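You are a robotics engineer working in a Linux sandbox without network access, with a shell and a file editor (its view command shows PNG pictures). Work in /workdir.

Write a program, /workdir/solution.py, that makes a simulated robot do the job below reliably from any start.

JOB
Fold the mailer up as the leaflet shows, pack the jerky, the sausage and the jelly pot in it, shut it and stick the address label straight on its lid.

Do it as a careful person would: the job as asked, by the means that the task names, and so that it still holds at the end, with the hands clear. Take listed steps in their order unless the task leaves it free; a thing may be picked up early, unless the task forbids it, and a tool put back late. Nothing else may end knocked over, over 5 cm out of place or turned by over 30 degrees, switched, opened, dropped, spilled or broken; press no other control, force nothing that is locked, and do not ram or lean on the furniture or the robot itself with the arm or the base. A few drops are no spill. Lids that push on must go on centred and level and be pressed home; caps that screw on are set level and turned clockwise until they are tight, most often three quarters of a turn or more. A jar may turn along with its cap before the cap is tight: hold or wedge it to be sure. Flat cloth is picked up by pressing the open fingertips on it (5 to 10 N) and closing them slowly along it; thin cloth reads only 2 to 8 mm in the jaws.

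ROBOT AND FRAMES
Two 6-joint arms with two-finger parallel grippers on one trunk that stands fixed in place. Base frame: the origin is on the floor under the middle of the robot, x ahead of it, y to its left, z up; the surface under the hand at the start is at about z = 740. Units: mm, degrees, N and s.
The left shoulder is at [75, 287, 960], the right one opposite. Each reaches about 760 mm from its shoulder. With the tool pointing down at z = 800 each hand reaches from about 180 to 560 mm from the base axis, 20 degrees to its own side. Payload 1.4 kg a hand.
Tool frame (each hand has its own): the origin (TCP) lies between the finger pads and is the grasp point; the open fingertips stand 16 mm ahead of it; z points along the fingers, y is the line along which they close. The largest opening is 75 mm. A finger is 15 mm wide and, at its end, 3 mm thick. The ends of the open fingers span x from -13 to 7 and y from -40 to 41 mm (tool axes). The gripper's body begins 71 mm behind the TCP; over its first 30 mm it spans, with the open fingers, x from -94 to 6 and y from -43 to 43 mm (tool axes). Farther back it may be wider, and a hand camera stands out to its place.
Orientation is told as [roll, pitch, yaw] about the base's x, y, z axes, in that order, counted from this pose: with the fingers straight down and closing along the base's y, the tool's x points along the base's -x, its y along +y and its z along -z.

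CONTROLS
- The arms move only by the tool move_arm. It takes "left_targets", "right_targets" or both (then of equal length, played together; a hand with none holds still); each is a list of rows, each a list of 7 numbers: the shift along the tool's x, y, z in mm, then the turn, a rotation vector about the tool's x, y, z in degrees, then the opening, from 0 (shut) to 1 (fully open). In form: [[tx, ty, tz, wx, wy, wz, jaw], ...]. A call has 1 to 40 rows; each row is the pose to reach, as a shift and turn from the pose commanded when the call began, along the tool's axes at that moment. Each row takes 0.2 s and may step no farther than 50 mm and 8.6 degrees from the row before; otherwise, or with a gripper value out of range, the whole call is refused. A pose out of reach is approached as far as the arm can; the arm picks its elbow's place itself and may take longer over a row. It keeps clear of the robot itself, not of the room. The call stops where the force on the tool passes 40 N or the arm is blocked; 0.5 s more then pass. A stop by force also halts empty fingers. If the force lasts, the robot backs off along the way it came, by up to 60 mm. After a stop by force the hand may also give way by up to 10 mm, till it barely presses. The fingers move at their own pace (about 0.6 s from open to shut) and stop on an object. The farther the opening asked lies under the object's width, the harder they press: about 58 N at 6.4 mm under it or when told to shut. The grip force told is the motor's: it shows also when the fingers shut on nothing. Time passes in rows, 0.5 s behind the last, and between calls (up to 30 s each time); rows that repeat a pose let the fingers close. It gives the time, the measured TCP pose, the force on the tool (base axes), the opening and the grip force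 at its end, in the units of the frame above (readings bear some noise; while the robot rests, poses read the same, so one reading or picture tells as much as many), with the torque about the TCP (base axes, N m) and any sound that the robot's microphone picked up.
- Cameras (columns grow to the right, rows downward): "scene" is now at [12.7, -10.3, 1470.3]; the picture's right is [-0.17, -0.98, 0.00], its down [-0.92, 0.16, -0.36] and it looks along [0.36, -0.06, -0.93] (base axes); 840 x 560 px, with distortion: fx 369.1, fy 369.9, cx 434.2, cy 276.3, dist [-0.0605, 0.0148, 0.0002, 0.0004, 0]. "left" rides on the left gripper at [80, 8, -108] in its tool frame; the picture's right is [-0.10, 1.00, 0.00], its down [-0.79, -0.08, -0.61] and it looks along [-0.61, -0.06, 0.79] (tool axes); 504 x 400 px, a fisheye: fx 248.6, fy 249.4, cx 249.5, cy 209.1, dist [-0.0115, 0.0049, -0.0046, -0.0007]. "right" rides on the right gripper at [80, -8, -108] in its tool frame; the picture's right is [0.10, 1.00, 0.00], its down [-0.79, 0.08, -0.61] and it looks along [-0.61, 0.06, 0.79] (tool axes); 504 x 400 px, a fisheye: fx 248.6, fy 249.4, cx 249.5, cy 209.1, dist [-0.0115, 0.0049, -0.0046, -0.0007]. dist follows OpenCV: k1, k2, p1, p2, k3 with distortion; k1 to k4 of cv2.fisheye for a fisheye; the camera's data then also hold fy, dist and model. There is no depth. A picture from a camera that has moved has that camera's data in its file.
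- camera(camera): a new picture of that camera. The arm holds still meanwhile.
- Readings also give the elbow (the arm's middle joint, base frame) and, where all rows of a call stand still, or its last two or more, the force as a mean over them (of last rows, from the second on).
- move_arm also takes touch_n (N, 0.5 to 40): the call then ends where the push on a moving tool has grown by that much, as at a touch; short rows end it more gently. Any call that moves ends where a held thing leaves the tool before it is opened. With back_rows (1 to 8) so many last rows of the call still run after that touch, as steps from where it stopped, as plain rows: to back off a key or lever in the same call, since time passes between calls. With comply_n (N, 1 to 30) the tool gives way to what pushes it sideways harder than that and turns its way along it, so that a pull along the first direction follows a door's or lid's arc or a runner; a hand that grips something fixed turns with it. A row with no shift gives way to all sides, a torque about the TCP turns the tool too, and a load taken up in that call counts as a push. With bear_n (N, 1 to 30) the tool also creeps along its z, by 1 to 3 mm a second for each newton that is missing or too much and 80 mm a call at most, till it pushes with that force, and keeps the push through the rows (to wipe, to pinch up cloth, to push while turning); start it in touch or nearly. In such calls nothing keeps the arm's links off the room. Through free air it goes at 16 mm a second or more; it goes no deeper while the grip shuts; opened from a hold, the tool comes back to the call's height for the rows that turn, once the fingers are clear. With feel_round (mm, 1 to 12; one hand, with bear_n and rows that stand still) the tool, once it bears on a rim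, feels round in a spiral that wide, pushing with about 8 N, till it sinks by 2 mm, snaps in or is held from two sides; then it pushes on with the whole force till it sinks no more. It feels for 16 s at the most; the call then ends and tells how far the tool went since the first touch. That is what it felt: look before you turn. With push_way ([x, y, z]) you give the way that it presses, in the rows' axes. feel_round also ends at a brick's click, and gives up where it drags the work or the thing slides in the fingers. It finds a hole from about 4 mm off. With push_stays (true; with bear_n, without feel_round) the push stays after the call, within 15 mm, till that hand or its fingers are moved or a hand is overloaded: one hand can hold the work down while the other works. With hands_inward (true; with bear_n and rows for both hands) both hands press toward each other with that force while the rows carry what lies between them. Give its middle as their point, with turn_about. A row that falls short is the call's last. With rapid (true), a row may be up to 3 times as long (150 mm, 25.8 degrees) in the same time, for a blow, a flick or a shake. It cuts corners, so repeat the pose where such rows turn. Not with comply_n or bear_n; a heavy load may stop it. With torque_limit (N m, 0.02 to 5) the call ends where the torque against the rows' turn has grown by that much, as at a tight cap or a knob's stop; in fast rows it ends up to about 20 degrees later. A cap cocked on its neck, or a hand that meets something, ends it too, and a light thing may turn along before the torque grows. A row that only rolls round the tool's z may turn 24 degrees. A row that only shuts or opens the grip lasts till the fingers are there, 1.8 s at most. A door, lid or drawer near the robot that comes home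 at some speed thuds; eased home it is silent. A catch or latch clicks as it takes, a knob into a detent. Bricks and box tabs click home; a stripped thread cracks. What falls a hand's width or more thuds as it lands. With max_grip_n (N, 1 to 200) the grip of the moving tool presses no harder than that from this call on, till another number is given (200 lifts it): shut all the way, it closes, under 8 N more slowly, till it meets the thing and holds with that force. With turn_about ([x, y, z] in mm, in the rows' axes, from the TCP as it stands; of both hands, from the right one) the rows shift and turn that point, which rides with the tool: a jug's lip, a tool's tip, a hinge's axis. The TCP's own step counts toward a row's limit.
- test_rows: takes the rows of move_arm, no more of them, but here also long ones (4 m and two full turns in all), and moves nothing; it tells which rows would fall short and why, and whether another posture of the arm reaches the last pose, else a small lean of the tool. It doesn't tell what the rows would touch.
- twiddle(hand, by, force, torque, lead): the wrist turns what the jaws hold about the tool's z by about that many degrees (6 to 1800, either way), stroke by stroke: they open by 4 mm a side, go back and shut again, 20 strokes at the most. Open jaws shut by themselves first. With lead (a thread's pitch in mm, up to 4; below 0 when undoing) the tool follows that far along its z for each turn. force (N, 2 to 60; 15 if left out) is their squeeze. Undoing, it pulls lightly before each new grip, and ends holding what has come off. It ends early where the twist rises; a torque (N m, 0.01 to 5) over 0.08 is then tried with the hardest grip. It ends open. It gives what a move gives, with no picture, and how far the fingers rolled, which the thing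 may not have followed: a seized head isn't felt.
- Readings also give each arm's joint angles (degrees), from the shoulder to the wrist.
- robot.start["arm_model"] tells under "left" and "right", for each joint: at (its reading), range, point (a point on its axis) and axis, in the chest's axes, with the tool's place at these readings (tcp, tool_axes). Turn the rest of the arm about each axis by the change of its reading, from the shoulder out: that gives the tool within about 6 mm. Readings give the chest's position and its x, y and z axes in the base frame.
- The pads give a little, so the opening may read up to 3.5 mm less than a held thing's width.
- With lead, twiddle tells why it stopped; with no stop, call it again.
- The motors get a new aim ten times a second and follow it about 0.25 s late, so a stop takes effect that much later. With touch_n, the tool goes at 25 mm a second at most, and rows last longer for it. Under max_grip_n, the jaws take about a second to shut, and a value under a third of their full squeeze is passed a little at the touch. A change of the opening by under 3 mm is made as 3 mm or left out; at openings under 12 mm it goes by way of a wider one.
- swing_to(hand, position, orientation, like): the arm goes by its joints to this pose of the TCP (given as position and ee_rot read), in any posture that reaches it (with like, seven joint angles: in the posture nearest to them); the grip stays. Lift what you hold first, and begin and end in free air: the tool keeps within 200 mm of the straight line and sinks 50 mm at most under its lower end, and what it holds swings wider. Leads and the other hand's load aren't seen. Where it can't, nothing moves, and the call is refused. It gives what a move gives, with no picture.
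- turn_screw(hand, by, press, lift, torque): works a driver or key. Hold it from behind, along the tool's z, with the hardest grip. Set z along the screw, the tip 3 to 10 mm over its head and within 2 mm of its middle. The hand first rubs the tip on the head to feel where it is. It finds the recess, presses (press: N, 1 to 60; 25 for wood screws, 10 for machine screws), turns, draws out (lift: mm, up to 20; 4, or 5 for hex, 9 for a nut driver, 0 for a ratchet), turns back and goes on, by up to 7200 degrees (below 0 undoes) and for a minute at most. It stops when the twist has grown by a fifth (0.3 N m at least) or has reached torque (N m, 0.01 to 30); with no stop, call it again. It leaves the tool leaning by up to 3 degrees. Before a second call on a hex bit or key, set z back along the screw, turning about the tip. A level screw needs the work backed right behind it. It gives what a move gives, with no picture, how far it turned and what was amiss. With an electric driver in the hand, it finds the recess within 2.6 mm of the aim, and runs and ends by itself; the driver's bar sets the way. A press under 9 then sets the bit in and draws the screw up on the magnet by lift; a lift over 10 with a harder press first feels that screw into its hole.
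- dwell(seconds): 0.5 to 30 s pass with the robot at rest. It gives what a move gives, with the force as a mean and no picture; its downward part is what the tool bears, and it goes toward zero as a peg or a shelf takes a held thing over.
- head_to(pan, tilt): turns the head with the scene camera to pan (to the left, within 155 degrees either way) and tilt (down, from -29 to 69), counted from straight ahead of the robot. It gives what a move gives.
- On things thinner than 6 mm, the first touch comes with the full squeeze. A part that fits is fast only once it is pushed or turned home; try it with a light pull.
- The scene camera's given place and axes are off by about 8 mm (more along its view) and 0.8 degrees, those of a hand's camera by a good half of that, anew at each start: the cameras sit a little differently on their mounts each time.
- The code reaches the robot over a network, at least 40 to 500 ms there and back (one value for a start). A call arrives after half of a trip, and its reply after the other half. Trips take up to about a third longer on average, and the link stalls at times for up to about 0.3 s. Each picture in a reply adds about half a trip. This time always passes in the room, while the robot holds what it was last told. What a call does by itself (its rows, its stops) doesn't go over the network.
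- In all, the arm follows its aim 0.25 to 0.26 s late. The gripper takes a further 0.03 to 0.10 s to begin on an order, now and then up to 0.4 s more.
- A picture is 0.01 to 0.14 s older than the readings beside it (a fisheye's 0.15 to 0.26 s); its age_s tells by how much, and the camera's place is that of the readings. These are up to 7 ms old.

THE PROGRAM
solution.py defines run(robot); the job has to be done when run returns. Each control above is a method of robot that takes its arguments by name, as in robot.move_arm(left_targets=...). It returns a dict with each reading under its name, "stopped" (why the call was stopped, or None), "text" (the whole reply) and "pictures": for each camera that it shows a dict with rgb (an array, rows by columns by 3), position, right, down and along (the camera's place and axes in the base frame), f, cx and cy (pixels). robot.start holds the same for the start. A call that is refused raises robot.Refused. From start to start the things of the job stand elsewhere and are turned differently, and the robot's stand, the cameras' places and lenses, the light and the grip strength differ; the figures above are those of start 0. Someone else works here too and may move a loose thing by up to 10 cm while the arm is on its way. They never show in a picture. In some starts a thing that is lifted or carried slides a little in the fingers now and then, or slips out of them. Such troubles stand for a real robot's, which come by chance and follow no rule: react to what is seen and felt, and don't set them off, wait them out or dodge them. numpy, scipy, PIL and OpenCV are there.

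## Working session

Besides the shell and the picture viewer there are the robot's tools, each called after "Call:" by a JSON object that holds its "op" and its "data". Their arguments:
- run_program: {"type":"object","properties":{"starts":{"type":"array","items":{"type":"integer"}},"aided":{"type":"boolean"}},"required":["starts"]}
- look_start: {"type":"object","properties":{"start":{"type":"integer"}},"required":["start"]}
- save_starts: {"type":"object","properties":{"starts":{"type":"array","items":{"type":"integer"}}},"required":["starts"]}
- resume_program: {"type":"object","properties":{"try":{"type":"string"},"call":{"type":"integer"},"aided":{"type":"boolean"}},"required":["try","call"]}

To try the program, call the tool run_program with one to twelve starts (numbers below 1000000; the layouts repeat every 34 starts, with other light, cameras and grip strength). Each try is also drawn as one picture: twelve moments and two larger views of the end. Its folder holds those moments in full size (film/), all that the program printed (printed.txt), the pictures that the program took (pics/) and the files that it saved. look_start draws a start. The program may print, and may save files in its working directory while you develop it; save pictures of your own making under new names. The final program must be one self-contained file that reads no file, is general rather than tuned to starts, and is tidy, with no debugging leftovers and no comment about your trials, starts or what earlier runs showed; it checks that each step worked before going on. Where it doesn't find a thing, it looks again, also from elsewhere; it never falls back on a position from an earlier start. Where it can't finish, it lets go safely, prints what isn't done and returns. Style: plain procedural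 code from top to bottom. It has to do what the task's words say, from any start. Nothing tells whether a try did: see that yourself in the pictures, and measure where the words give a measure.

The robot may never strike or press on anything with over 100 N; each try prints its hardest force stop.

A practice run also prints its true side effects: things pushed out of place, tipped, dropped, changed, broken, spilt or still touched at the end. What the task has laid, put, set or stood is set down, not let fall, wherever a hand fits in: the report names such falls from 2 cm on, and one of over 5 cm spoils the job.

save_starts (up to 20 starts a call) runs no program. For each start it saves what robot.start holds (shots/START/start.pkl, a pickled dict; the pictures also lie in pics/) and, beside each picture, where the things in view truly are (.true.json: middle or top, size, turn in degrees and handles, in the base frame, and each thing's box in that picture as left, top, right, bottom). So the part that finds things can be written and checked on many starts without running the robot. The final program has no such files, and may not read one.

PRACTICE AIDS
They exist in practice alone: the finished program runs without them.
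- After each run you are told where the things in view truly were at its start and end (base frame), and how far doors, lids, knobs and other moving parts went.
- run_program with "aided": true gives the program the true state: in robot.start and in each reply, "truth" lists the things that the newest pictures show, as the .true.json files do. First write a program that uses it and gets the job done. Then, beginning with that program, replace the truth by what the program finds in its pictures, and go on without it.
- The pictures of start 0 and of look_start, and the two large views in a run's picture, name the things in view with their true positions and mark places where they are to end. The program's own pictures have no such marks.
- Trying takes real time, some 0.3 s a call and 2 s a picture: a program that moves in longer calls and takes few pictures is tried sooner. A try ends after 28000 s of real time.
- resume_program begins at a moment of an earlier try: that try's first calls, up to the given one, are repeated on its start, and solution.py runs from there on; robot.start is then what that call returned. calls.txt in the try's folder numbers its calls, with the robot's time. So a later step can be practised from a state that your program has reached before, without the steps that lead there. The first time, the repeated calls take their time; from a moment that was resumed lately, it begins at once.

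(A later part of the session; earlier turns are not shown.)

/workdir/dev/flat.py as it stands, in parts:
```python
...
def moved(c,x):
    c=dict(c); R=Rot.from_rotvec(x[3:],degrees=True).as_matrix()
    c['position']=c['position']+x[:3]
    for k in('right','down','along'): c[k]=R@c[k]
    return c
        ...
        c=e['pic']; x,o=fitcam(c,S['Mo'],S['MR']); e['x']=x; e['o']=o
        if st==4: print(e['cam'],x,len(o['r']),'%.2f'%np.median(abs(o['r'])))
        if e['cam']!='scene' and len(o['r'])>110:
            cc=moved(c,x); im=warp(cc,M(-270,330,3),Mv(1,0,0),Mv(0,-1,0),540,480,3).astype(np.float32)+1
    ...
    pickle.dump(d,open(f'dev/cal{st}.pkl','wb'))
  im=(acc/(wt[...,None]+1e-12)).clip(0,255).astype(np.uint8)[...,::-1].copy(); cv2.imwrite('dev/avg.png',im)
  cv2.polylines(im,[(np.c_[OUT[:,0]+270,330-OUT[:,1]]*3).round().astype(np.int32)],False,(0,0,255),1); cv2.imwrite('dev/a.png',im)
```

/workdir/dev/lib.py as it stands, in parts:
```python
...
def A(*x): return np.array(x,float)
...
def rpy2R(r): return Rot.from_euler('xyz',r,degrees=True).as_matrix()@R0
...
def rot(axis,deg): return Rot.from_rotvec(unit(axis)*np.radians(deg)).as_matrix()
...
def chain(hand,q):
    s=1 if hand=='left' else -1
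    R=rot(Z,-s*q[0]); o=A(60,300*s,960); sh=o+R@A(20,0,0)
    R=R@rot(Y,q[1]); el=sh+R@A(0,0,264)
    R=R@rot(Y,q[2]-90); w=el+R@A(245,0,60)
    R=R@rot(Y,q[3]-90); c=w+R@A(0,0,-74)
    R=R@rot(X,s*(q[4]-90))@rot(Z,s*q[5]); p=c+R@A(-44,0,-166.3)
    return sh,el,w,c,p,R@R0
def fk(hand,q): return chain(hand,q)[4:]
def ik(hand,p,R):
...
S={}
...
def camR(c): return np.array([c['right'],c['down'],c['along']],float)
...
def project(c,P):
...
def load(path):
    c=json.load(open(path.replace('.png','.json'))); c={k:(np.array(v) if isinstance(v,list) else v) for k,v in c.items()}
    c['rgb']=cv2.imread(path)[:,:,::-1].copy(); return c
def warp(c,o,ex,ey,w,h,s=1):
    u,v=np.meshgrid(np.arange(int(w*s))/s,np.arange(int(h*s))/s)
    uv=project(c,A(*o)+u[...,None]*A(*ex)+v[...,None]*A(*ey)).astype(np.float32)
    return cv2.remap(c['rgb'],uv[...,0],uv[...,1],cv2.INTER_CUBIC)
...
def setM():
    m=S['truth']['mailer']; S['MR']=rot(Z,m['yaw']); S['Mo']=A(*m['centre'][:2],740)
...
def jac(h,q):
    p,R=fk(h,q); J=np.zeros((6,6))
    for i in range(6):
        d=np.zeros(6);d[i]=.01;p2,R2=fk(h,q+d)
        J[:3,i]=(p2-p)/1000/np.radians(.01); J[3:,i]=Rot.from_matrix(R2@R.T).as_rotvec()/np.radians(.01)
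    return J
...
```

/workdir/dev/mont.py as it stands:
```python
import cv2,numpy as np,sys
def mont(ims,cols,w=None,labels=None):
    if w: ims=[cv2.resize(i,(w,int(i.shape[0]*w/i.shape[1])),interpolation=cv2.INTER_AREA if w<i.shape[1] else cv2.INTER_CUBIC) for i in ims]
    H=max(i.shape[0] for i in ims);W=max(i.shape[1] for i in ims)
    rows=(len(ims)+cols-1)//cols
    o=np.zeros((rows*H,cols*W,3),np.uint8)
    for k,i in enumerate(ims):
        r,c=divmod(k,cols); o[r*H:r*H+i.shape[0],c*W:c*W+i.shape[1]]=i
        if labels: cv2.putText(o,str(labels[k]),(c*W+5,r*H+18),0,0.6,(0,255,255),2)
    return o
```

View /workdir/dev/a.png

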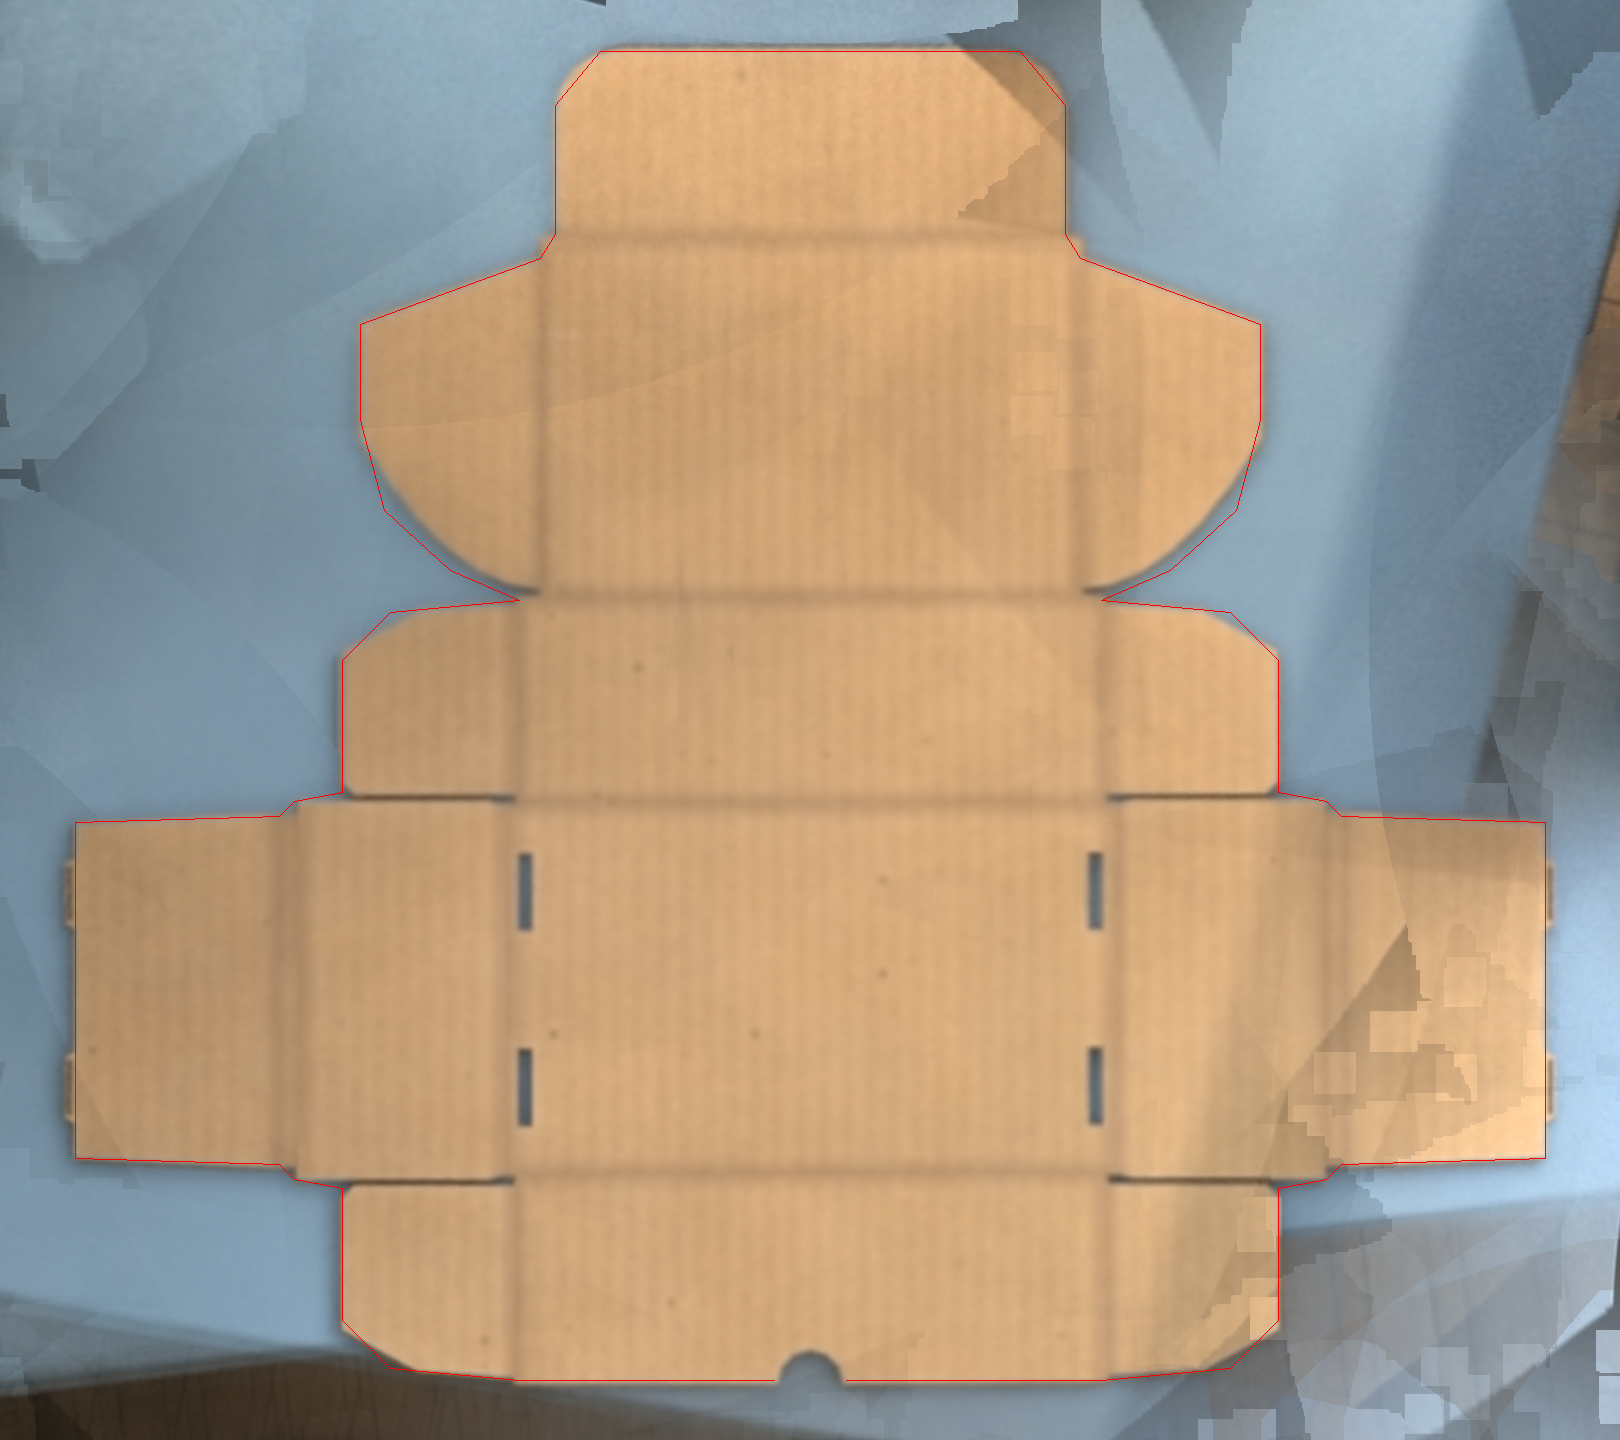

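```bash
cd /workdir; cat > dev/t6.py <<'E'
import cv2,numpy as np
im=cv2.imread('/workdir/dev/avg.png')[...,::-1].astype(np.float32)
g=im[...,0]-.75*im[...,2]; g=cv2.GaussianBlur(g,(0,0),1)
loc=cv2.dilate(g,np.ones((21,21))); m=((g>loc*.5)&(g>35)).astype(np.uint8)
c=max(cv2.findContours(m,cv2.RETR_EXTERNAL,cv2.CHAIN_APPROX_NONE)[0],key=len)
p=cv2.approxPolyDP(c,1.6,True)[:,0]
print([(round(x/3-270,1),round(330-y/3,1)) for x,y in p.tolist()])
v=im[:,600:1000,1].mean(1); from scipy.signal import find_peaks
print([round(330-i/3,1) for i in find_peaks(-v,prominence=6)[0]])
for r in((950,1030),(650,750),(1230,1300),(300,480),(870,910)):
    v=im[r[0]:r[1],:,0].mean(0); print([round(i/3-270,1) for i in find_peaks(-v,prominence=7)[0]])
E
python dev/t6.py
```

```text
[(-71.7, 312.0), (-76.3, 309.0), (-79.7, 305.7), (-83.7, 298.7), (-85.0, 292.7), (-85.0, 253.7), (-90.0, 249.7), (-91.0, 244.7), (-94.0, 242.7), (-147.3, 223.7), (-149.3, 222.0), (-150.0, 218.7), (-150.0, 186.0), (-148.7, 182.3), (-141.7, 171.3), (-131.3, 157.7), (-119.3, 146.0), (-111.0, 140.0), (-102.3, 136.0), (-95.3, 134.0), (-94.0, 132.7), (-102.3, 128.3), (-130.7, 126.3), (-152.0, 115.0), (-155.3, 112.3), (-156.0, 108.3), (-155.7, 69.7), (-152.0, 64.7), (-153.0, 63.7), (-169.0, 63.0), (-172.7, 59.3), (-176.3, 58.3), (-242.3, 55.7), (-244.3, 54.7), (-245.0, 53.3), (-245.0, 46.0), (-247.3, 42.0), (-247.0, 25.0), (-247.7, 23.0), (-245.3, 19.7), (-245.0, -2.0), (-245.3, -19.3), (-247.3, -22.0), (-247.0, -30.0), (-248.0, -41.3), (-245.3, -46.3), (-245.3, -54.0), (-244.7, -55.3), (-237.0, -56.3), (-176.7, -58.7), (-173.0, -59.3), (-170.3, -63.0), (-152.7, -63.3), (-152.0, -64.7), (-156.0, -69.7), (-156.0, -112.7), (-142.3, -121.3), (-130.7, -127.3), (-100.3, -129.3), (-98.0, -131.3), (-12.7, -131.0), (-10.7, -129.7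), (-9.0, -125.3), (-6.3, -122.3), (-1.3, -120.3), (1.7, -120.3), (5.3, -121.7), (8.3, -124.3), (10.7, -129.7), (12.3, -131.0), (97.0, -130.3), (103.3, -128.0), (131.7, -126.3), (143.0, -120.7), (147.7, -117.3), (153.3, -115.0), (156.3, -112.3), (156.3, -101.3), (157.0, -98.7), (156.3, -93.3), (157.0, -90.7), (156.0, -82.7), (156.0, -69.7), (152.3, -64.3), (153.0, -63.0), (170.3, -62.7), (174.3, -58.3), (196.7, -58.3), (244.0, -55.3), (245.0, -53.3), (245.0, -45.0), (247.3, -41.7), (246.7, -34.7), (247.0, -22.3), (245.3, -20.3), (244.7, -17.7), (244.7, 17.7), (247.0, 22.3), (247.0, 42.3), (245.0, 45.3), (244.7, 54.3), (243.3, 55.7), (239.3, 56.3), (191.0, 58.0), (190.0, 59.0), (173.3, 59.7), (171.7, 62.3), (169.7, 63.7), (154.7, 63.7), (152.7, 64.3), (152.0, 65.3), (156.0, 71.0), (156.0, 108.7), (155.3, 112.7), (153.0, 114.7), (131.3, 126.3), (102.0, 128.7), (95.0, 133.0), (95.7, 134.0), (100.3, 135.0), (111.7, 140.0), (121.3, 147.0), (130.7, 156.0), (145.0, 175.0), (150.3, 184.3), (150.7, 219.7), (150.0, 221.7), (147.3, 223.7), (98.3, 241.3), (92.0, 244.7), (90.3, 250.3), (87.3, 251.7), (85.7, 253.7), (85.3, 291.7), (83.7, 299.7), (79.7, 306.0), (71.7, 311.7), (62.7, 313.7), (52.7, 312.7), (49.7, 314.0), (-63.3, 314.0)]
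[np.float64(315.0), np.float64(251.0), np.float64(178.7), np.float64(131.3), np.float64(62.7), np.float64(-60.7), np.float64(-132.7)]
[np.float64(-247.3), np.float64(-177.7), np.float64(-100.7), np.float64(74.0), np.float64(102.3), np.float64(149.7), np.float64(178.3), np.float64(199.7), np.float64(247.3)]
[np.float64(-158.7), np.float64(-97.0), np.float64(97.3), np.float64(234.7)]
[np.float64(-158.0), np.float64(-97.7), np.float64(33.3), np.float64(99.0), np.float64(140.0), np.float64(158.3)]
[np.float64(-89.3), np.float64(49.0), np.float64(89.7), np.float64(152.7), np.float64(260.0)]
[np.float64(-250.0), np.float64(-176.7), np.float64(-95.3), np.float64(66.3), np.float64(94.7), np.float64(102.0), np.float64(171.7), np.float64(200.0), np.float64(246.7), np.float64(251.0)]
```

```bash
cd /workdir; python - <<'E'
import re
s=open('dev/flat.py').read()
s=re.sub(r"half=\[.*\]\n","half=[(12,-131.3),(97.5,-131.3),(98,-128.8),(131,-126.5),(156,-112.5),(156,-69.5),(157,-63),(169.7,-63),(174,-58.6),(245,-55.6),(245,-46),(247,-44),(247,-21),(245,-19),(245,19),(247,21),(247,44),(245,46),(245,55.6),(174,58.6),(169.7,63),(157,63),(156,69.5),(156,112.5),(131,126.5),(106,128.2),(105,132),(107,137.5),(111,139.5),(120,146),(131,156.5),(143,172),(150,184),(150,221.7),(90,244.5),(90,249),(85,253),(85,292),(83.5,298.5),(79.5,305),(72,311),(63,313.2),(0,313.2)]\n",s,1)
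s=s.replace("if e['cam']!='scene' and len","if 0 and len").replace("if st==4: print","if 0: print")
s=s[:s.index("  im=(acc/")]
open('dev/flat.py','w').write(s)
E
python dev/flat.py
cat > dev/t7.py <<'E'
import sys; sys.path.insert(0,'/workdir/dev')
from flat import *
np.set_printoptions(precision=2)
def tool(e):
    h=e['cam']; return A(*e['r'][h+'_position']),rpy2R(e['r'][h+'_ee_rot'])
def qof(e): return ik(e['cam'],*tool(e))
def gload(h,q):
    sh,el,w,c,p,R=chain(h,q); J=jac(h,q); r=R@A(-20,0,-90)/1000
    return J.T@np.r_[0,0,-1,np.cross(r,-Z)]
for st in(4,17,22):
    d=pickle.load(open(f'dev/cal{st}.pkl','rb')); S['truth']=d['truth']; setM()
    E=[e for e in d['D'] if e['cam']!='scene' and len(e['o']['r'])>100]
    for e in E: e['q']=qof(e); p,R=tool(e); c=e['pic']; e['mp']=R.T@(c['position']-p); e['mR']=camR(c)@R; e['g']=gload(e['cam'],e['q'])
    def camof(e,x,mode):
        k=e['cam']=='right'; v=x[3+24*k:27+24*k]
        dq=v[:6].copy()
        if mode>=1: dq+=v[12:18]*e['g']*10
        if mode>=2: dq+=v[18:24]*np.tanh(e['g']/.01)
        p,R=fk(e['cam'],e['q']+dq); c=dict(e['pic']); c['position']=p+R@(e['mp']+v[6:9]); C=e['mR']@Rot.from_rotvec(v[9:12],degrees=True).as_matrix().T@R.T
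        c['right'],c['down'],c['along']=C; return c
    def blank(x,P): return (P-S['Mo'])@rot(Z,x[2]).T+S['Mo']+A(x[0],x[1],0)
    for mode in(0,1,2):
        def res(x): return np.concatenate([(project(camof(e,x,mode),blank(x,e['o']['Pw'][::3]))*e['o']['n'][::3]).sum(1)-e['o']['tgt'][::3] for e in E]+[x/np.r_[1,1,.5,np.tile([2,2,2,3,3,3,4,4,4,.5,.5,.5]+[1]*12,2)]])
        o=least_squares(res,np.zeros(51),loss='cauchy',f_scale=1.5); x=o.x
        print(st,mode,'px rms',o.fun[:-51].std().round(2),'blank',x[:3]); print('  L',*x[3:27].reshape(4,6)[:2+mode]); print('  R',*x[27:].reshape(4,6)[:2+mode])
        er=[]
        for e in E:
            c1=moved(e['pic'],e['x']); c0=camof(e,x,mode); tp=A(0,0,16)-e['mp']
            t1=blank(x,c1['position']+camR(c1).T@e['mR']@tp); t0=c0['position']+camR(c0).T@e['mR']@tp
            p,R=tool(e); er.append([*(t1-t0),*(t1-(p+16*R[:,2]))])
        er=np.array(er); print('  tip rms',np.sqrt((er**2).mean(0)),'max',abs(er).max(0))
E
python dev/t7.py
```

```text
4 0 px rms 0.89 blank [-2.1   6.46  1.15]
  L [-2.44  0.46  0.52  0.65 -2.67 -0.02] [ 8.7   4.15 -7.7   0.07 -0.43 -0.16]
  R [ 1.16  0.23 -0.24 -1.47 -0.37 -0.68] [ 1.74 -1.2   0.8   0.34 -0.69 -0.07]
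  tip rms [ 2.14  1.24  1.45  7.03 12.78  3.4 ] max [ 5.    4.26  4.19 16.61 19.14  8.69]
4 1 px rms 0.72 blank [-4.77  7.13  1.27]
  L [-2.23 -2.49  2.38 -0.04 -2.45  0.33] [ 7.2   5.48 -6.79  0.32 -0.26 -0.14] [-0.    0.46 -0.08  0.28  0.23  0.87]
  R [ 1.35 -1.19  0.93 -1.86 -0.44 -0.72] [ 1.09 -0.9   1.18  0.39 -0.56 -0.01] [ 0.    0.22 -0.13  0.21  0.2   0.2 ]
  tip rms [ 1.65  1.51  1.32  8.4  13.44  3.4 ] max [ 3.28  6.2   4.82 19.27 19.74  8.69]
4 2 px rms 0.7 blank [-4.32  6.98  1.21]
  L [-2.18 -1.77  2.01  0.09 -2.43  0.32] [ 7.5   5.55 -7.02  0.3  -0.33 -0.14] [ 0.    0.42 -0.19 -0.19  0.02 -0.61] [ 0.   -0.35  0.37  0.21  0.03  0.31]
  R [ 1.31 -0.93  0.75 -1.86 -0.45 -0.71] [ 1.06 -0.85  1.16  0.39 -0.55 -0.01] [-0.    0.21 -0.14  0.2   0.15  0.02] [-0.   -0.22  0.18  0.01  0.02  0.02]
  tip rms [ 1.59  1.41  1.29  8.11 13.28  3.4 ] max [ 2.9   5.79  4.65 18.82 19.63  8.69]
17 0 px rms 0.74 blank [ -4.68 -18.21  -2.82]
  L [ 2.8  -0.34  0.37 -2.74  1.23  1.87] [ 2.52  0.18 -4.08 -0.16  0.29 -0.01]
  R [-2.46 -0.18  0.74  2.64  1.11 -1.35] [ 8.05 -1.24 -8.82  0.11 -0.09  0.09]
  tip rms [ 1.06  1.68  1.63  9.82 20.87  5.02] max [ 2.67  5.34  4.54 27.58 33.74  8.61]
17 1 px rms 0.65 blank [ -6.11 -17.2   -2.74]
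  L [ 2.87 -1.64  1.42 -2.97  1.34  1.98] [ 2.1   0.25 -3.72 -0.13  0.31 -0.03] [-0.    0.21 -0.12  0.07  0.06  0.92]
  R [-2.3  -1.59  1.69  2.5   1.1  -1.23] [ 7.32 -0.92 -7.15  0.13  0.05  0.03] [-0.    0.2  -0.15  0.37  0.26  0.96]
  tip rms [ 0.84  2.    1.35 10.71 19.97  5.02] max [ 1.52  6.39  4.17 28.48 32.63  8.61]
17 2 px rms 0.62 blank [ -5.76 -16.58  -2.65]
  L [ 2.77 -1.36  1.17 -3.03  1.34  1.97] [ 2.08  0.22 -3.8  -0.13  0.3  -0.03] [-0.    0.2  -0.09  0.14  0.15 -1.73] [ 0.   -0.29  0.26 -0.05 -0.04  0.41]
  R [-2.21 -1.11  1.3   2.53  1.14 -1.17] [ 7.34 -0.75 -7.4   0.13  0.03  0.05] [  0.     0.2   -0.19   0.28  -0.21 -10.9 ] [-0.   -0.25  0.28  0.05  0.15  1.59]
  tip rms [ 0.81  1.95  1.33 10.3  19.45  5.02] max [ 1.53  6.34  4.02 27.5  31.91  8.61]
22 0 px rms 0.73 blank [ 7.17 16.72  3.25]
  L [-2.52  0.55  0.47  1.7   1.5  -2.56] [ 3.9  -0.46 -2.42 -0.19 -0.11  0.  ]
  R [ 2.17  0.31 -0.5  -3.94 -2.63 -2.9 ] [ 2.01  6.15 -6.25  0.47  0.19 -0.3 ]
  tip rms [ 1.25  1.31  1.43  8.07 25.39  9.58] max [ 3.16  3.72  3.98 23.31 35.55 22.13]
22 1 px rms 0.62 blank [ 5.51 17.64  3.32]
  L [-2.45 -1.11  1.32  1.37  1.62 -2.37] [ 3.1  -0.18 -1.3  -0.15 -0.05  0.03] [-0.    0.23  0.06  0.04  0.16  1.16]
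  R [ 2.33 -0.92  0.29 -3.95 -2.65 -2.88] [ 1.63  6.59 -4.45  0.47  0.37 -0.24] [ 0.    0.17 -0.13  0.36  0.48  0.48]
  tip rms [ 1.06  1.47  1.07  7.98 26.3   9.58] max [ 2.71  5.65  2.73 22.07 36.45 22.13]
22 2 px rms 0.59 blank [ 5.98 17.39  3.18]
  L [-2.37 -0.68  0.97  1.54  1.69 -2.43] [ 3.5   0.18 -1.72 -0.14 -0.14  0.04] [-0.    0.24 -0.04 -0.35  0.02 -0.27] [-0.   -0.16  0.22  0.22 -0.02  0.27]
  R [ 2.24 -0.73  0.23 -3.95 -2.66 -2.85] [ 1.55  6.68 -4.35  0.47  0.37 -0.22] [ 0.    0.16 -0.13  0.3   0.52 -1.24] [-0.   -0.18  0.06  0.03 -0.02  0.23]
  tip rms [ 0.98  1.3   1.21  7.74 26.05  9.58] max [ 2.6   4.7   3.46 21.75 36.26 22.13]<stdin>:3: DeprecationWarning: 'count' is passed as positional argument
```

```bash
cd /workdir; cat > dev/t7.py <<'E'
import sys; sys.path.insert(0,'/workdir/dev')
from flat import *
np.set_printoptions(precision=2)
def tool(e):
    h=e['cam']; return A(*e['r'][h+'_position']),rpy2R(e['r'][h+'_ee_rot'])
def gload(h,q):
    sh,el,w,c,p,R=chain(h,q); J=jac(h,q); r=R@A(-20,0,-90)/1000
    return J.T@np.r_[0,0,-1,np.cross(r,-Z)]
rv=lambda v:Rot.from_rotvec(v,degrees=True).as_matrix()
# per-picture pose and information matrix
for st in(4,17,22):
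  d=pickle.load(open(f'dev/cal{st}.pkl','rb')); S['truth']=d['truth']; setM()
  for h in('left','right'):
    E=[e for e in d['D'] if e['cam']==h and len(e['o']['r'])>100]
    for e in E:
        e['q']=ik(h,*tool(e)); p,R=tool(e); c=e['pic']; e['mp']=R.T@(c['position']-p); e['mR']=camR(c)@R; e['g']=gload(h,e['q'])
        o=e['o']; f=lambda x:(project(moved(c,x),o['Pw'])*o['n']).sum(1); J=np.array([(f(e['x']+k*.01)-f(e['x']))/.01 for k in np.eye(6)]).T
        e['L']=np.linalg.cholesky(J.T@J/len(J)).T; e['c1']=moved(c,e['x'])
    blocks=dict(q=[3]*6,mp=[5]*3,mr=[.6]*3,base=[20]*3,btilt=[2]*3,g=[1]*6,sg=[1]*6,tcp=[20]*3,gain=[2]*6,sc=[3]*3)
    for use in(['q','mp','mr'],['q','mp','mr','base'],['q','mp','mr','base','btilt'],['q','mp','mr','base','g'],['q','mp','mr','base','gain'],['q','mp','mr','base','g','sg']):
        def un(x):
            v={k:np.zeros(len(b)) for k,b in blocks.items()}; i=0
            for k in use: v[k]=x[i:i+len(v[k])]; i+=len(v[k])
            return v
        def camof(e,v):
            p,R=fk(h,e['q']+v['q']+v['g']*e['g']*10+v['sg']*np.tanh(e['g']/.01)+v['gain']*(e['q']-A(0,30,90,0,90,0))/100); B=rv(v['btilt']); o=A(60,300*(1 if h=='left' else -1),960); p=o+B@(p-o)+v['base']; R=B@R
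            return p+R@(e['mp']+v['mp']),e['mR']@rv(v['mr']).T@R.T
        def err(e,v):
            p,C=camof(e,v); return np.r_[p-e['c1']['position'],Rot.from_matrix(C.T@camR(e['c1'])).as_rotvec(degrees=True)]
        sig=np.concatenate([blocks[k] for k in use])
        def res(x): v=un(x); return np.concatenate([e['L']@err(e,v) for e in E]+[.2*x/sig])
        o=least_squares(res,np.zeros(len(sig))); v=un(o.x); er=np.array([err(e,v) for e in E])
        print(st,h[0],'%.2f'%np.sqrt((o.fun[:6*len(E)]**2).sum()/len(E)),er.std(0).round(1),*[f"{k}{v[k].round(1)}".replace('  ',' ') for k in use if k!='mr'])
E
python dev/t7.py
```

```text
4 l 1.17 [1.5 1.3 1.8 0.2 0.2 0.1] q[-1.6 0.5 0.1 0.6 -2.6 -0.5] mp[ 7.2 4.8 -6.2]
4 l 0.81 [1.6 1.2 2.1 0.2 0.2 0.2] q[-0.8 0.8 0.9 0. -2.7 0.4] mp[ 8.1 5.2 -6. ] base[8.1 3.9 4.9]
4 l 0.48 [1.4 1.2 1.1 0.1 0.2 0.1] q[-0.6 1.  0.7 0.2 -2.8 0.6] mp[ 7.  5.7 -6.8] base[ 2.3 1.5 -0.9] btilt[ 0.4 -1.3 0.3]
4 l 0.65 [1.3 1.9 1.8 0.2 0.2 0.1] q[-0.8 -1.8 2.1 -0.3 -2.6 0.4] mp[ 7.2 5.6 -3.5] base[9. 2.1 5.2] g[ 0.  0.4 -0.  0.6 0.7 0.7]
4 l 0.73 [1.3 1.8 2.  0.2 0.2 0.1] q[-0.6 -0.3 1.8 0.4 -2.6 0.5] mp[ 7.2 5.5 -5.8] base[9.8 2.7 2. ] gain[-0.1 0.8 -0.3 -0.7 -0.4 0. ]
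4 l 0.62 [1.2 1.8 1.8 0.2 0.2 0.1] q[-0.8 -1.5 2. -0.1 -2.5 0.4] mp[ 7.4 5.7 -4.2] base[8.6 1.7 4.1] g[-0.  0.4 -0.2 0.2 0.5 -0.1] sg[ 0. -0.2 0.2 0.2 0.  0.2]
4 r 0.85 [1.3 1.2 1.9 0.2 0.2 0.2] q[ 0.3 -0.2 0.8 -1.9 -0.5 -0.3] mp[ 2.5 -0.5 -0.6]
4 r 0.56 [1.  0.4 1.4 0.1 0.2 0.2] q[ 0.3 0.3 -0.1 -1.8 -0.5 -0.6] mp[ 1.3 -0.6 0.6] base[-4.8 -2.8 1.2]
4 r 0.42 [0.8 0.5 0.9 0.1 0.2 0.2] q[ 0.2 0.5 -0.4 -1.5 -0.6 -0.5] mp[ 1.2 -0.6 0. ] base[-7.1 -2.2 -2.3] btilt[-0.2 -0.6 0.1]
4 r 0.49 [0.9 0.9 1.  0.1 0.1 0.1] q[ 0.2 -1.4 0.9 -1.4 -0.5 -0.6] mp[ 0.8 -0.6 1.1] base[-3.6 -1.9 -2.8] g[ 0.  0.2 -0.3 0.4 0.2 -0.2]
4 r 0.48 [1.  0.8 1.1 0.1 0.2 0.1] q[ 0.2 -0.5 -0.2 -0.8 -0.5 -0.6] mp[ 0.9 -0.6 0.6] base[-3.9 -1.7 -5. ] gain[ 0.  1.4 0.3 -0.3 -0.1 -0.1]
4 r 0.48 [0.9 0.8 0.9 0.1 0.1 0.1] q[ 0.3 -1.2 0.8 -1.3 -0.5 -0.6] mp[ 0.7 -0.5 0.8] base[-3.9 -2.1 -3.4] g[ 0.  0.2 -0.3 0.4 -0. -0. ] sg[-0. -0.1 0.1 0.  0.1 -0. ]
17 l 1.51 [1.6 3.9 2.1 0.4 0.3 0.2] q[ 0.5 -0.9 1.5 -2.7 1.  1.7] mp[ 5.2 -2.5 -6.3]
17 l 0.53 [1.2 1.9 1.4 0.3 0.2 0.1] q[ 0.1 0.  0.7 -3.3 1.2 1.9] mp[ 2.8 -0.2 -3.4] base[-10.9  1.8  4.1]
17 l 0.43 [1.3 1.5 1.3 0.3 0.2 0.1] q[ 0.2 0.9 0.2 -3.  1.4 1.9] mp[ 2. -0.7 -4.2] base[-12.6  3.4 -0.4] btilt[-0.5 -0.8 -0.1]
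17 l 0.48 [1.2 2.2 1.4 0.3 0.2 0.1] q[ 0.2 -1.2 1.3 -3.1 1.3 1.9] mp[ 2.5 0.1 -2.8] base[-9.7 1.2 1.8] g[ 0.  0.2 -0.1 0.2 0.2 0.8]
17 l 0.47 [1.  2.2 1.5 0.3 0.2 0.1] q[ 0.3 -0.4 0.4 -2.7 1.3 2. ] mp[ 2.6 -0.2 -4. ] base[-10.1  2.  -0.5] gain[-0.2 1.  0.4 0.1 0. -0.1]
17 l 0.47 [1.2 2.2 1.4 0.3 0.2 0.1] q[ 0.2 -1.1 1.1 -3.2 1.3 2. ] mp[ 2.5 -0. -2.7] base[-9.6 1.5 2. ] g[-0.  0.1 -0.1 0.3 0.2 -0.5] sg[-0. -0.1 0.1 -0.1 -0.  0.2]
17 r 2.17 [1.9 2.9 2.  0.5 0.4 0.2] q[-0.5 1.4 -2.5 3.6 1.1 -1.7] mp[ 3.8 -1.8 -4.8]
17 r 0.67 [1.1 2.2 0.9 0.3 0.2 0.1] q[ 0.6 -0.3 1.2 2.2 1.1 -1.1] mp[ 7.4 -1. -8.3] base[19.2 -0.6 2. ]
17 r 0.61 [1.1 1.6 1.  0.2 0.2 0.1] q[ 0.4 0.5 0.8 2.4 1.2 -1.1] mp[ 6.7 -0.6 -9.5] base[17.1 -1. -2. ] btilt[ 0.3 -0.7 0.2]
17 r 0.57 [0.8 2.7 1.1 0.4 0.2 0.1] q[ 0.6 -1.4 1.5 2.1 1.1 -1.1] mp[ 6.6 -0.7 -5.6] base[19.2 -0.9 2.6] g[0. 0.2 0. 0.3 0.5 0.5]
17 r 0.58 [1.  2.8 1.2 0.4 0.2 0.2] q[ 0.5 -1.1 1.5 3.  1.1 -1.1] mp[ 6.4 -1.1 -7.1] base[19.8 0.1 -1.5] gain[ 0.2 0.6 -0.3 -0.7 0.1 -0.1]
17 r 0.53 [0.7 2.6 1.1 0.4 0.1 0.1] q[ 0.6 -1.1 1.3 2.3 1.1 -1. ] mp[ 6.4 -0.7 -5.5] base[18.5 -1.6 1.8] g[ 0.  0.1 -0.1 0.4 -0.2 -0.6] sg[ 0. -0.1 0.1 0.  0.3 0.2]
22 l 1.67 [1.8 2.4 2.3 0.4 0.3 0.2] q[-0.1 1.5 -1.4 2.1 1.6 -3.8] mp[ 2.6 0.8 -0.3]
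22 l 0.69 [1.3 1.4 1.3 0.2 0.1 0.1] q[ 1.  0.8 1.  1.  1.5 -2.3] mp[ 3.9 -0.7 -1.7] base[14.6 2.7 4.4]
22 l 0.42 [0.8 1.5 1.2 0.2 0.1 0.1] q[ 0.7 0.9 0.5 1.7 1.4 -2.1] mp[ 3.2 -0.3 -2.2] base[11.7 1.6 -2.7] btilt[ 0.2 -0.9 -0.3]
22 l 0.56 [1.  2.  1.  0.3 0.1 0.1] q[ 1. -1.  1.4 1.3 1.5 -2.2] mp[ 3. -0.1 0.2] base[15.6 1.8 1.3] g[-0.  0.2 0.  0.2 0.4 0.9]
22 l 0.59 [1.  2.3 1.1 0.3 0.2 0.2] q[ 1. -0.7 1.7 1.8 1.6 -2.3] mp[ 2.8 0.1 -1.1] base[17.2 0.9 -1.9] gain[ 0.2 0.8 -0.4 -0.5 -0.3 -0.3]
22 l 0.52 [1.1 1.7 1.  0.2 0.2 0.1] q[ 1. -0.8 1.2 1.4 1.6 -2.3] mp[ 3.4 0.1 -0.5] base[14.5 1.1 1.1] g[-0.  0.2 -0.1 -0.1 0.2 -0.3] sg[-0. -0.1 0.1 0.2 0.  0.3]
22 r 2.14 [3.6 3.5 1.6 0.2 0.5 0.2] q[ 0.1 -1.3 3.1 -5.3 -2.7 -1.8] mp[ 5.5  5.7 -11.6]
22 r 0.41 [1.  1.5 0.8 0.2 0.2 0.1] q[-0.8 0.2 -0.3 -4.1 -2.7 -2.7] mp[ 1.7 6.5 -5.2] base[-20.2 -1.2  1.1]
22 r 0.41 [1.  1.5 0.8 0.2 0.2 0.1] q[-0.6 0.2 -0.3 -4.1 -2.7 -2.7] mp[ 1.6 6.5 -5.3] base[-20.3 -1.2  0.9] btilt[ 0. -0. -0.2]
22 r 0.31 [0.7 1.6 0.8 0.2 0.1 0.1] q[-0.8 -0.4 -0.2 -4.3 -2.7 -2.6] mp[ 1.2 6.6 -2. ] base[-20.3 -1.6  4.2] g[-0.  0.1 0.1 0.3 0.7 0.4]
22 r 0.35 [0.8 1.7 0.8 0.2 0.1 0.1] q[-0.8 -0.1 -0.2 -3.6 -2.7 -2.7] mp[ 1.2 6.5 -3.3] base[-20.5 -1.1  1.9] gain[-0.2 -0.3 -0.5 -0.8 -0.6 -0.1]
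22 r 0.31 [0.8 1.5 0.8 0.2 0.1 0.1] q[-0.8 -0.3 -0.2 -4.3 -2.7 -2.6] mp[ 1.2 6.6 -2. ] base[-20.6 -1.7  4.1] g[-0.  0.1 0.1 0.3 0.6 -0.1] sg[-0. -0. -0.  0.  0.  0.1]
```

```bash
cd /workdir; cat > dev/t8.py <<'E'
import sys; sys.path.insert(0,'/workdir/dev')
from flat import *
from mont import mont
np.set_printoptions(precision=2)
def tool(e):
    h=e['cam']; return A(*e['r'][h+'_position']),rpy2R(e['r'][h+'_ee_rot'])
def gload(h,q):
    sh,el,w,c,p,R=chain(h,q); J=jac(h,q); r=R@A(-20,0,-90)/1000
    return J.T@np.r_[0,0,-1,np.cross(r,-Z)]
rv=lambda v:Rot.from_rotvec(v,degrees=True).as_matrix()
G=[]
for st in(4,17,22):
  d=pickle.load(open(f'dev/cal{st}.pkl','rb')); S['truth']=d['truth']; setM()
  for h in('left','right'):
    E=[e for e in d['D'] if e['cam']==h and len(e['o']['r'])>100]; G.append((st,h,E))
    for e in E:
        e['q']=ik(h,*tool(e)); p,R=tool(e); c=e['pic']; e['mp']=R.T@(c['position']-p); e['mR']=camR(c)@R; e['g']=gload(h,e['q'])
        sh,el,w,_,_,_=chain(h,e['q']); e['el']=np.hypot(*(el-sh)[:2])*np.sign(e['q'][1])/1000; e['fa']=np.hypot(*(w-el)[:2])/1000
        e['fr']=ik(h,*e['cmd'][h][:2])-e['q']
        o=e['o']; f=lambda x:(project(moved(c,x),o['Pw'])*o['n']).sum(1); J=np.array([(f(e['x']+k*.01)-f(e['x']))/.01 for k in np.eye(6)]).T
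        e['L']=np.linalg.cholesky(J.T@J/len(J)).T; e['c1']=moved(c,e['x'])
        p1,R1=fk(h,e['q']); e['p0']=p1; e['R0']=R1; e['J']=jac(h,e['q'])
def feats(e):
    F=[]
    for j in range(1,6): F.append(np.eye(6)[j]*e['g'][j]*10)
    for j in range(3,6): F.append(np.eye(6)[j]*np.tanh(e['g'][j]/.01))
    F.append(np.eye(6)[1]*e['el']*10)
    for j in range(6): F.append(np.eye(6)[j]*np.tanh(e['fr'][j]/.3))
    return np.array(F).T
for use in([],range(5),range(9),range(15)):
    use=list(use); n=len(use)
    def err(h,e,v,k):
        p,R=fk(h,e['q']+v[:6]+feats(e)[:,use]@k); p=p+v[12:15]; C=e['mR']@rv(v[9:12]).T@R.T
        return np.r_[p+R@(e['mp']+v[6:9])-e['c1']['position'],Rot.from_matrix(C.T@camR(e['c1'])).as_rotvec(degrees=True)]
    sig=A(1,1,1,3,3,3,5,5,5,.5,.5,.5,15,8,5); V=np.zeros((6,15)); k=np.zeros(n)
    for it in range(2):
        rows=[];rhs=[]
        for i,(st,h,E) in enumerate(G):
            for e in E:
                r0=err(h,e,V[i],k); J=np.zeros((6,90+n))
                for j in range(15): J[:,15*i+j]=(err(h,e,V[i]+np.eye(15)[j]*.01,k)-r0)/.01
                for j in range(n): J[:,90+j]=(err(h,e,V[i],k+np.eye(n)[j]*.01)-r0)/.01
                rows.append(e['L']@J); rhs.append(-e['L']@r0)
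        m=len(rows); w=.2/np.r_[np.tile(sig,6),np.ones(n)]; x=np.r_[V.ravel(),k]
        Am=np.vstack(rows+[np.diag(w)]); b=np.concatenate(rhs+[-w*x]); dx=np.linalg.lstsq(Am,b,rcond=None)[0]; x+=dx; V=x[:90].reshape(6,15); k=x[90:]
    print('rms',np.sqrt(((Am@dx-b)[:6*m]**2).sum()/m).round(3),k)
print(V)
ims=[]
for (st,h,E),v in zip(G,V):
    for e in ([e for e in E if e['r'][h+'_finger_gap']<5][3],[e for e in E if e['r'][h+'_finger_gap']>70][3]):
        c=dict(e['pic']); c['position']=e['mp']+v[6:9]; c['right'],c['down'],c['along']=e['mR']@rv(v[9:12]).T; g=e['r'][h+'_finger_gap']/2
        for s in((1,) if g<5 else(1,-1)):
            uv=project(c,np.array([[x,s*g,z] for x,z in((7,-10),(7,16),(-6,16))])); o=project(c,A(7,s*g,16)).round().astype(int)-20
            im=cv2.resize(c['rgb'][o[1]:o[1]+40,o[0]:o[0]+40,::-1],None,fx=7,fy=7,interpolation=cv2.INTER_CUBIC)
            for u in uv: cv2.circle(im,tuple(((u-o+.5)*7).astype(int)),3,(0,0,255),-1)
            ims.append(im)
cv2.imwrite('dev/a.png',mont(ims,6,280,['']*18))
E
time python dev/t8.py
```

```text
rms 0.625 []
rms 0.542 [ 0.18 -0.03  0.3   0.45  0.63]
rms 0.534 [-0.03  0.12  0.2   0.31 -0.81  0.04  0.05  0.21  0.22]
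rms 0.497 [ 0.04  0.04  0.16  0.13 -0.53  0.05  0.11  0.16  0.14 -0.14 -0.02 -0.01 -0.    0.01 -0.04]
[[ -0.81  -0.14   1.19   0.02  -2.66   0.44   7.61   5.51  -4.8    0.24  -0.25  -0.1    8.33   3.03   4.31]
 [  0.21  -0.61   0.13  -1.68  -0.56  -0.63   0.62  -0.47   1.26   0.47  -0.42   0.01  -4.56  -2.45  -0.84]
 [  0.05  -0.99   0.93  -3.17   1.22   1.85   2.42   0.09  -2.1   -0.17   0.4   -0.03 -10.55   0.89   2.34]
 [  0.53  -1.14   1.25   2.38   1.08  -1.11   6.77  -1.08  -7.13   0.12   0.13  -0.01  19.27  -0.32   0.12]
 [  1.    -0.31   1.01   1.37   1.53  -2.29   3.21  -0.15  -0.35  -0.17   0.03   0.07  14.69   1.93   1.13]
 [ -0.89  -0.57  -0.1   -4.11  -2.65  -2.79   1.46   7.03  -4.25   0.5    0.35  -0.23 -20.02  -0.53   0.05]]
real	0m4.428s
user	0m5.326s
sys	0m0.112s
```

View /workdir/dev/a.png

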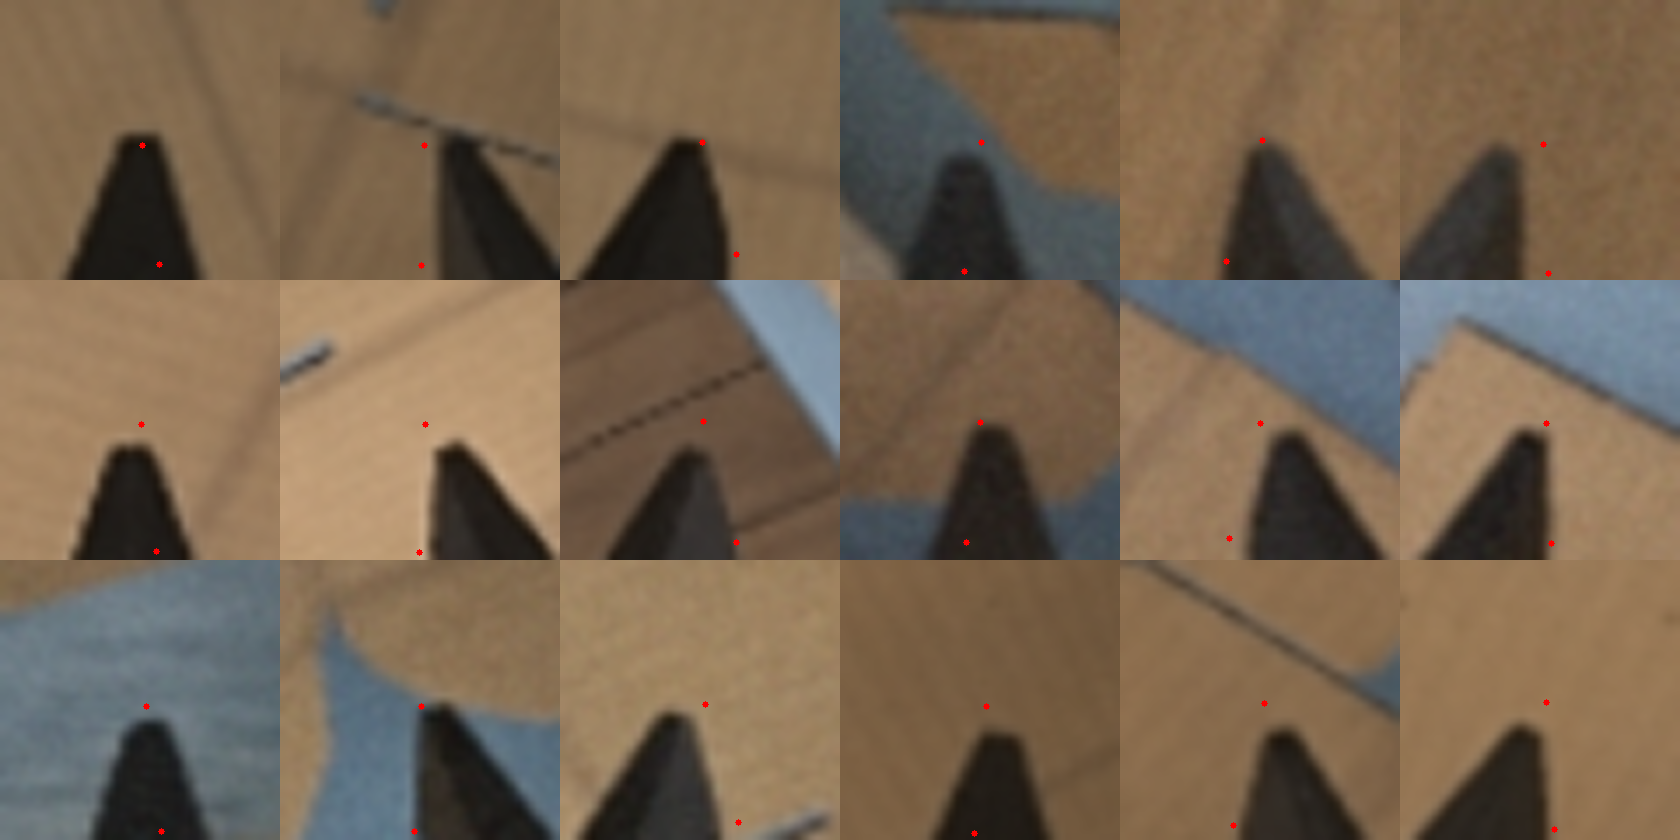

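```bash
cd /workdir
cat dev/lay.py; cat > dev/t9.py <<'E'
import sys; sys.path.insert(0,'/workdir/dev')
from flat import *
from mont import mont
import glob
ims=[]
for s in range(34):
    st=pickle.load(open(f'shots/{s}/start.pkl','rb')); T={}
    for f in glob.glob(f'shots/{s}/pics/*.true.json'):
        for t in json.load(open(f))['things']: T[t['name']]=t
    c=st['pictures']['scene']; im=warp(c,A(950,750,740),-Y,-X,1500,900,.25); im=(255*(im/255.)**.7).astype(np.uint8)[...,::-1].copy()
    P=lambda p:(int((750-p[1])/4),int((950-p[0])/4))
    for x in(200,400,600): cv2.line(im,P((x,750)),P((x,-750)),(255,255,255),1)
    for y in(-400,-200,0,200,400): cv2.line(im,P((950,y)),P((0,y)),(255,255,255),1)
    for n,col in(('label feeder',(0,0,255)),('jerky',(0,255,0)),('sausage',(255,0,255)),('jelly pot',(0,255,255))):
        if n in T: t=T[n]; cv2.polylines(im,[np.array([P(A(*t['centre'])+rot(Z,t['yaw'])@(A(a,b,0)*t['size']/2)) for a,b in((1,1),(1,-1),(-1,-1),(-1,1))])],True,col,1)
    ims.append(im)
cv2.imwrite('dev/a.png',mont(ims,5,375,[str(i) for i in range(34)]))
E
python dev/t9.py
```

```text
import sys,glob;sys.path.insert(0,'/workdir/dev')
from lib import *
from mont import mont
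half=[(0,-130),(131,-128),(156,-112),(156,-64),(170,-63),(246,-56),(246,56),(170,63),(156,64),(156,112),(131,128),(90,132),(150,190),(150,222),(90,244),(85,313),(0,313)]
out=np.array(half+[(-x,y) for x,y in half[::-1]],float)
ims=[];s=.16
for i in range(34):
    T={}
    for f in glob.glob(f'/workdir/shots/{i}/pics/*.true.json'):
        for t in json.load(open(f))['things']: T[t['name']]=t
    c=load(f'/workdir/shots/{i}/pics/000_scene.png')
    im=warp(c,(1000,750,740),(0,-1,0),(-1,0,0),1500,950,s)[:,:,::-1].copy()
    px=lambda P:np.int32(np.column_stack([750-P[:,1],1000-P[:,0]])*s*8)
    for n,col in(('mailer',(0,255,255)),('jerky',(0,255,0)),('sausage',(0,0,255)),('jelly pot',(255,0,255)),('label feeder',(255,255,255)),('leaflet',(255,255,0))):
        if n not in T: continue
        t=T[n];a,b=A(*t['size'][:2])/2
        P=out if n=='mailer' else A([a,b],[a,-b],[-a,-b],[-a,b])
        cv2.polylines(im,[px(P@rot(Z,t['yaw'])[:2,:2].T+t['centre'][:2])],True,col,1,cv2.LINE_AA,3)
    for x in(200,400,600,800): cv2.line(im,(0,int((1000-x)*s)),(6,int((1000-x)*s)),(0,255,255))
    ims.append(im)
cv2.imwrite('/workdir/dev/a.png',mont(ims,6,None,list(range(34))))
```

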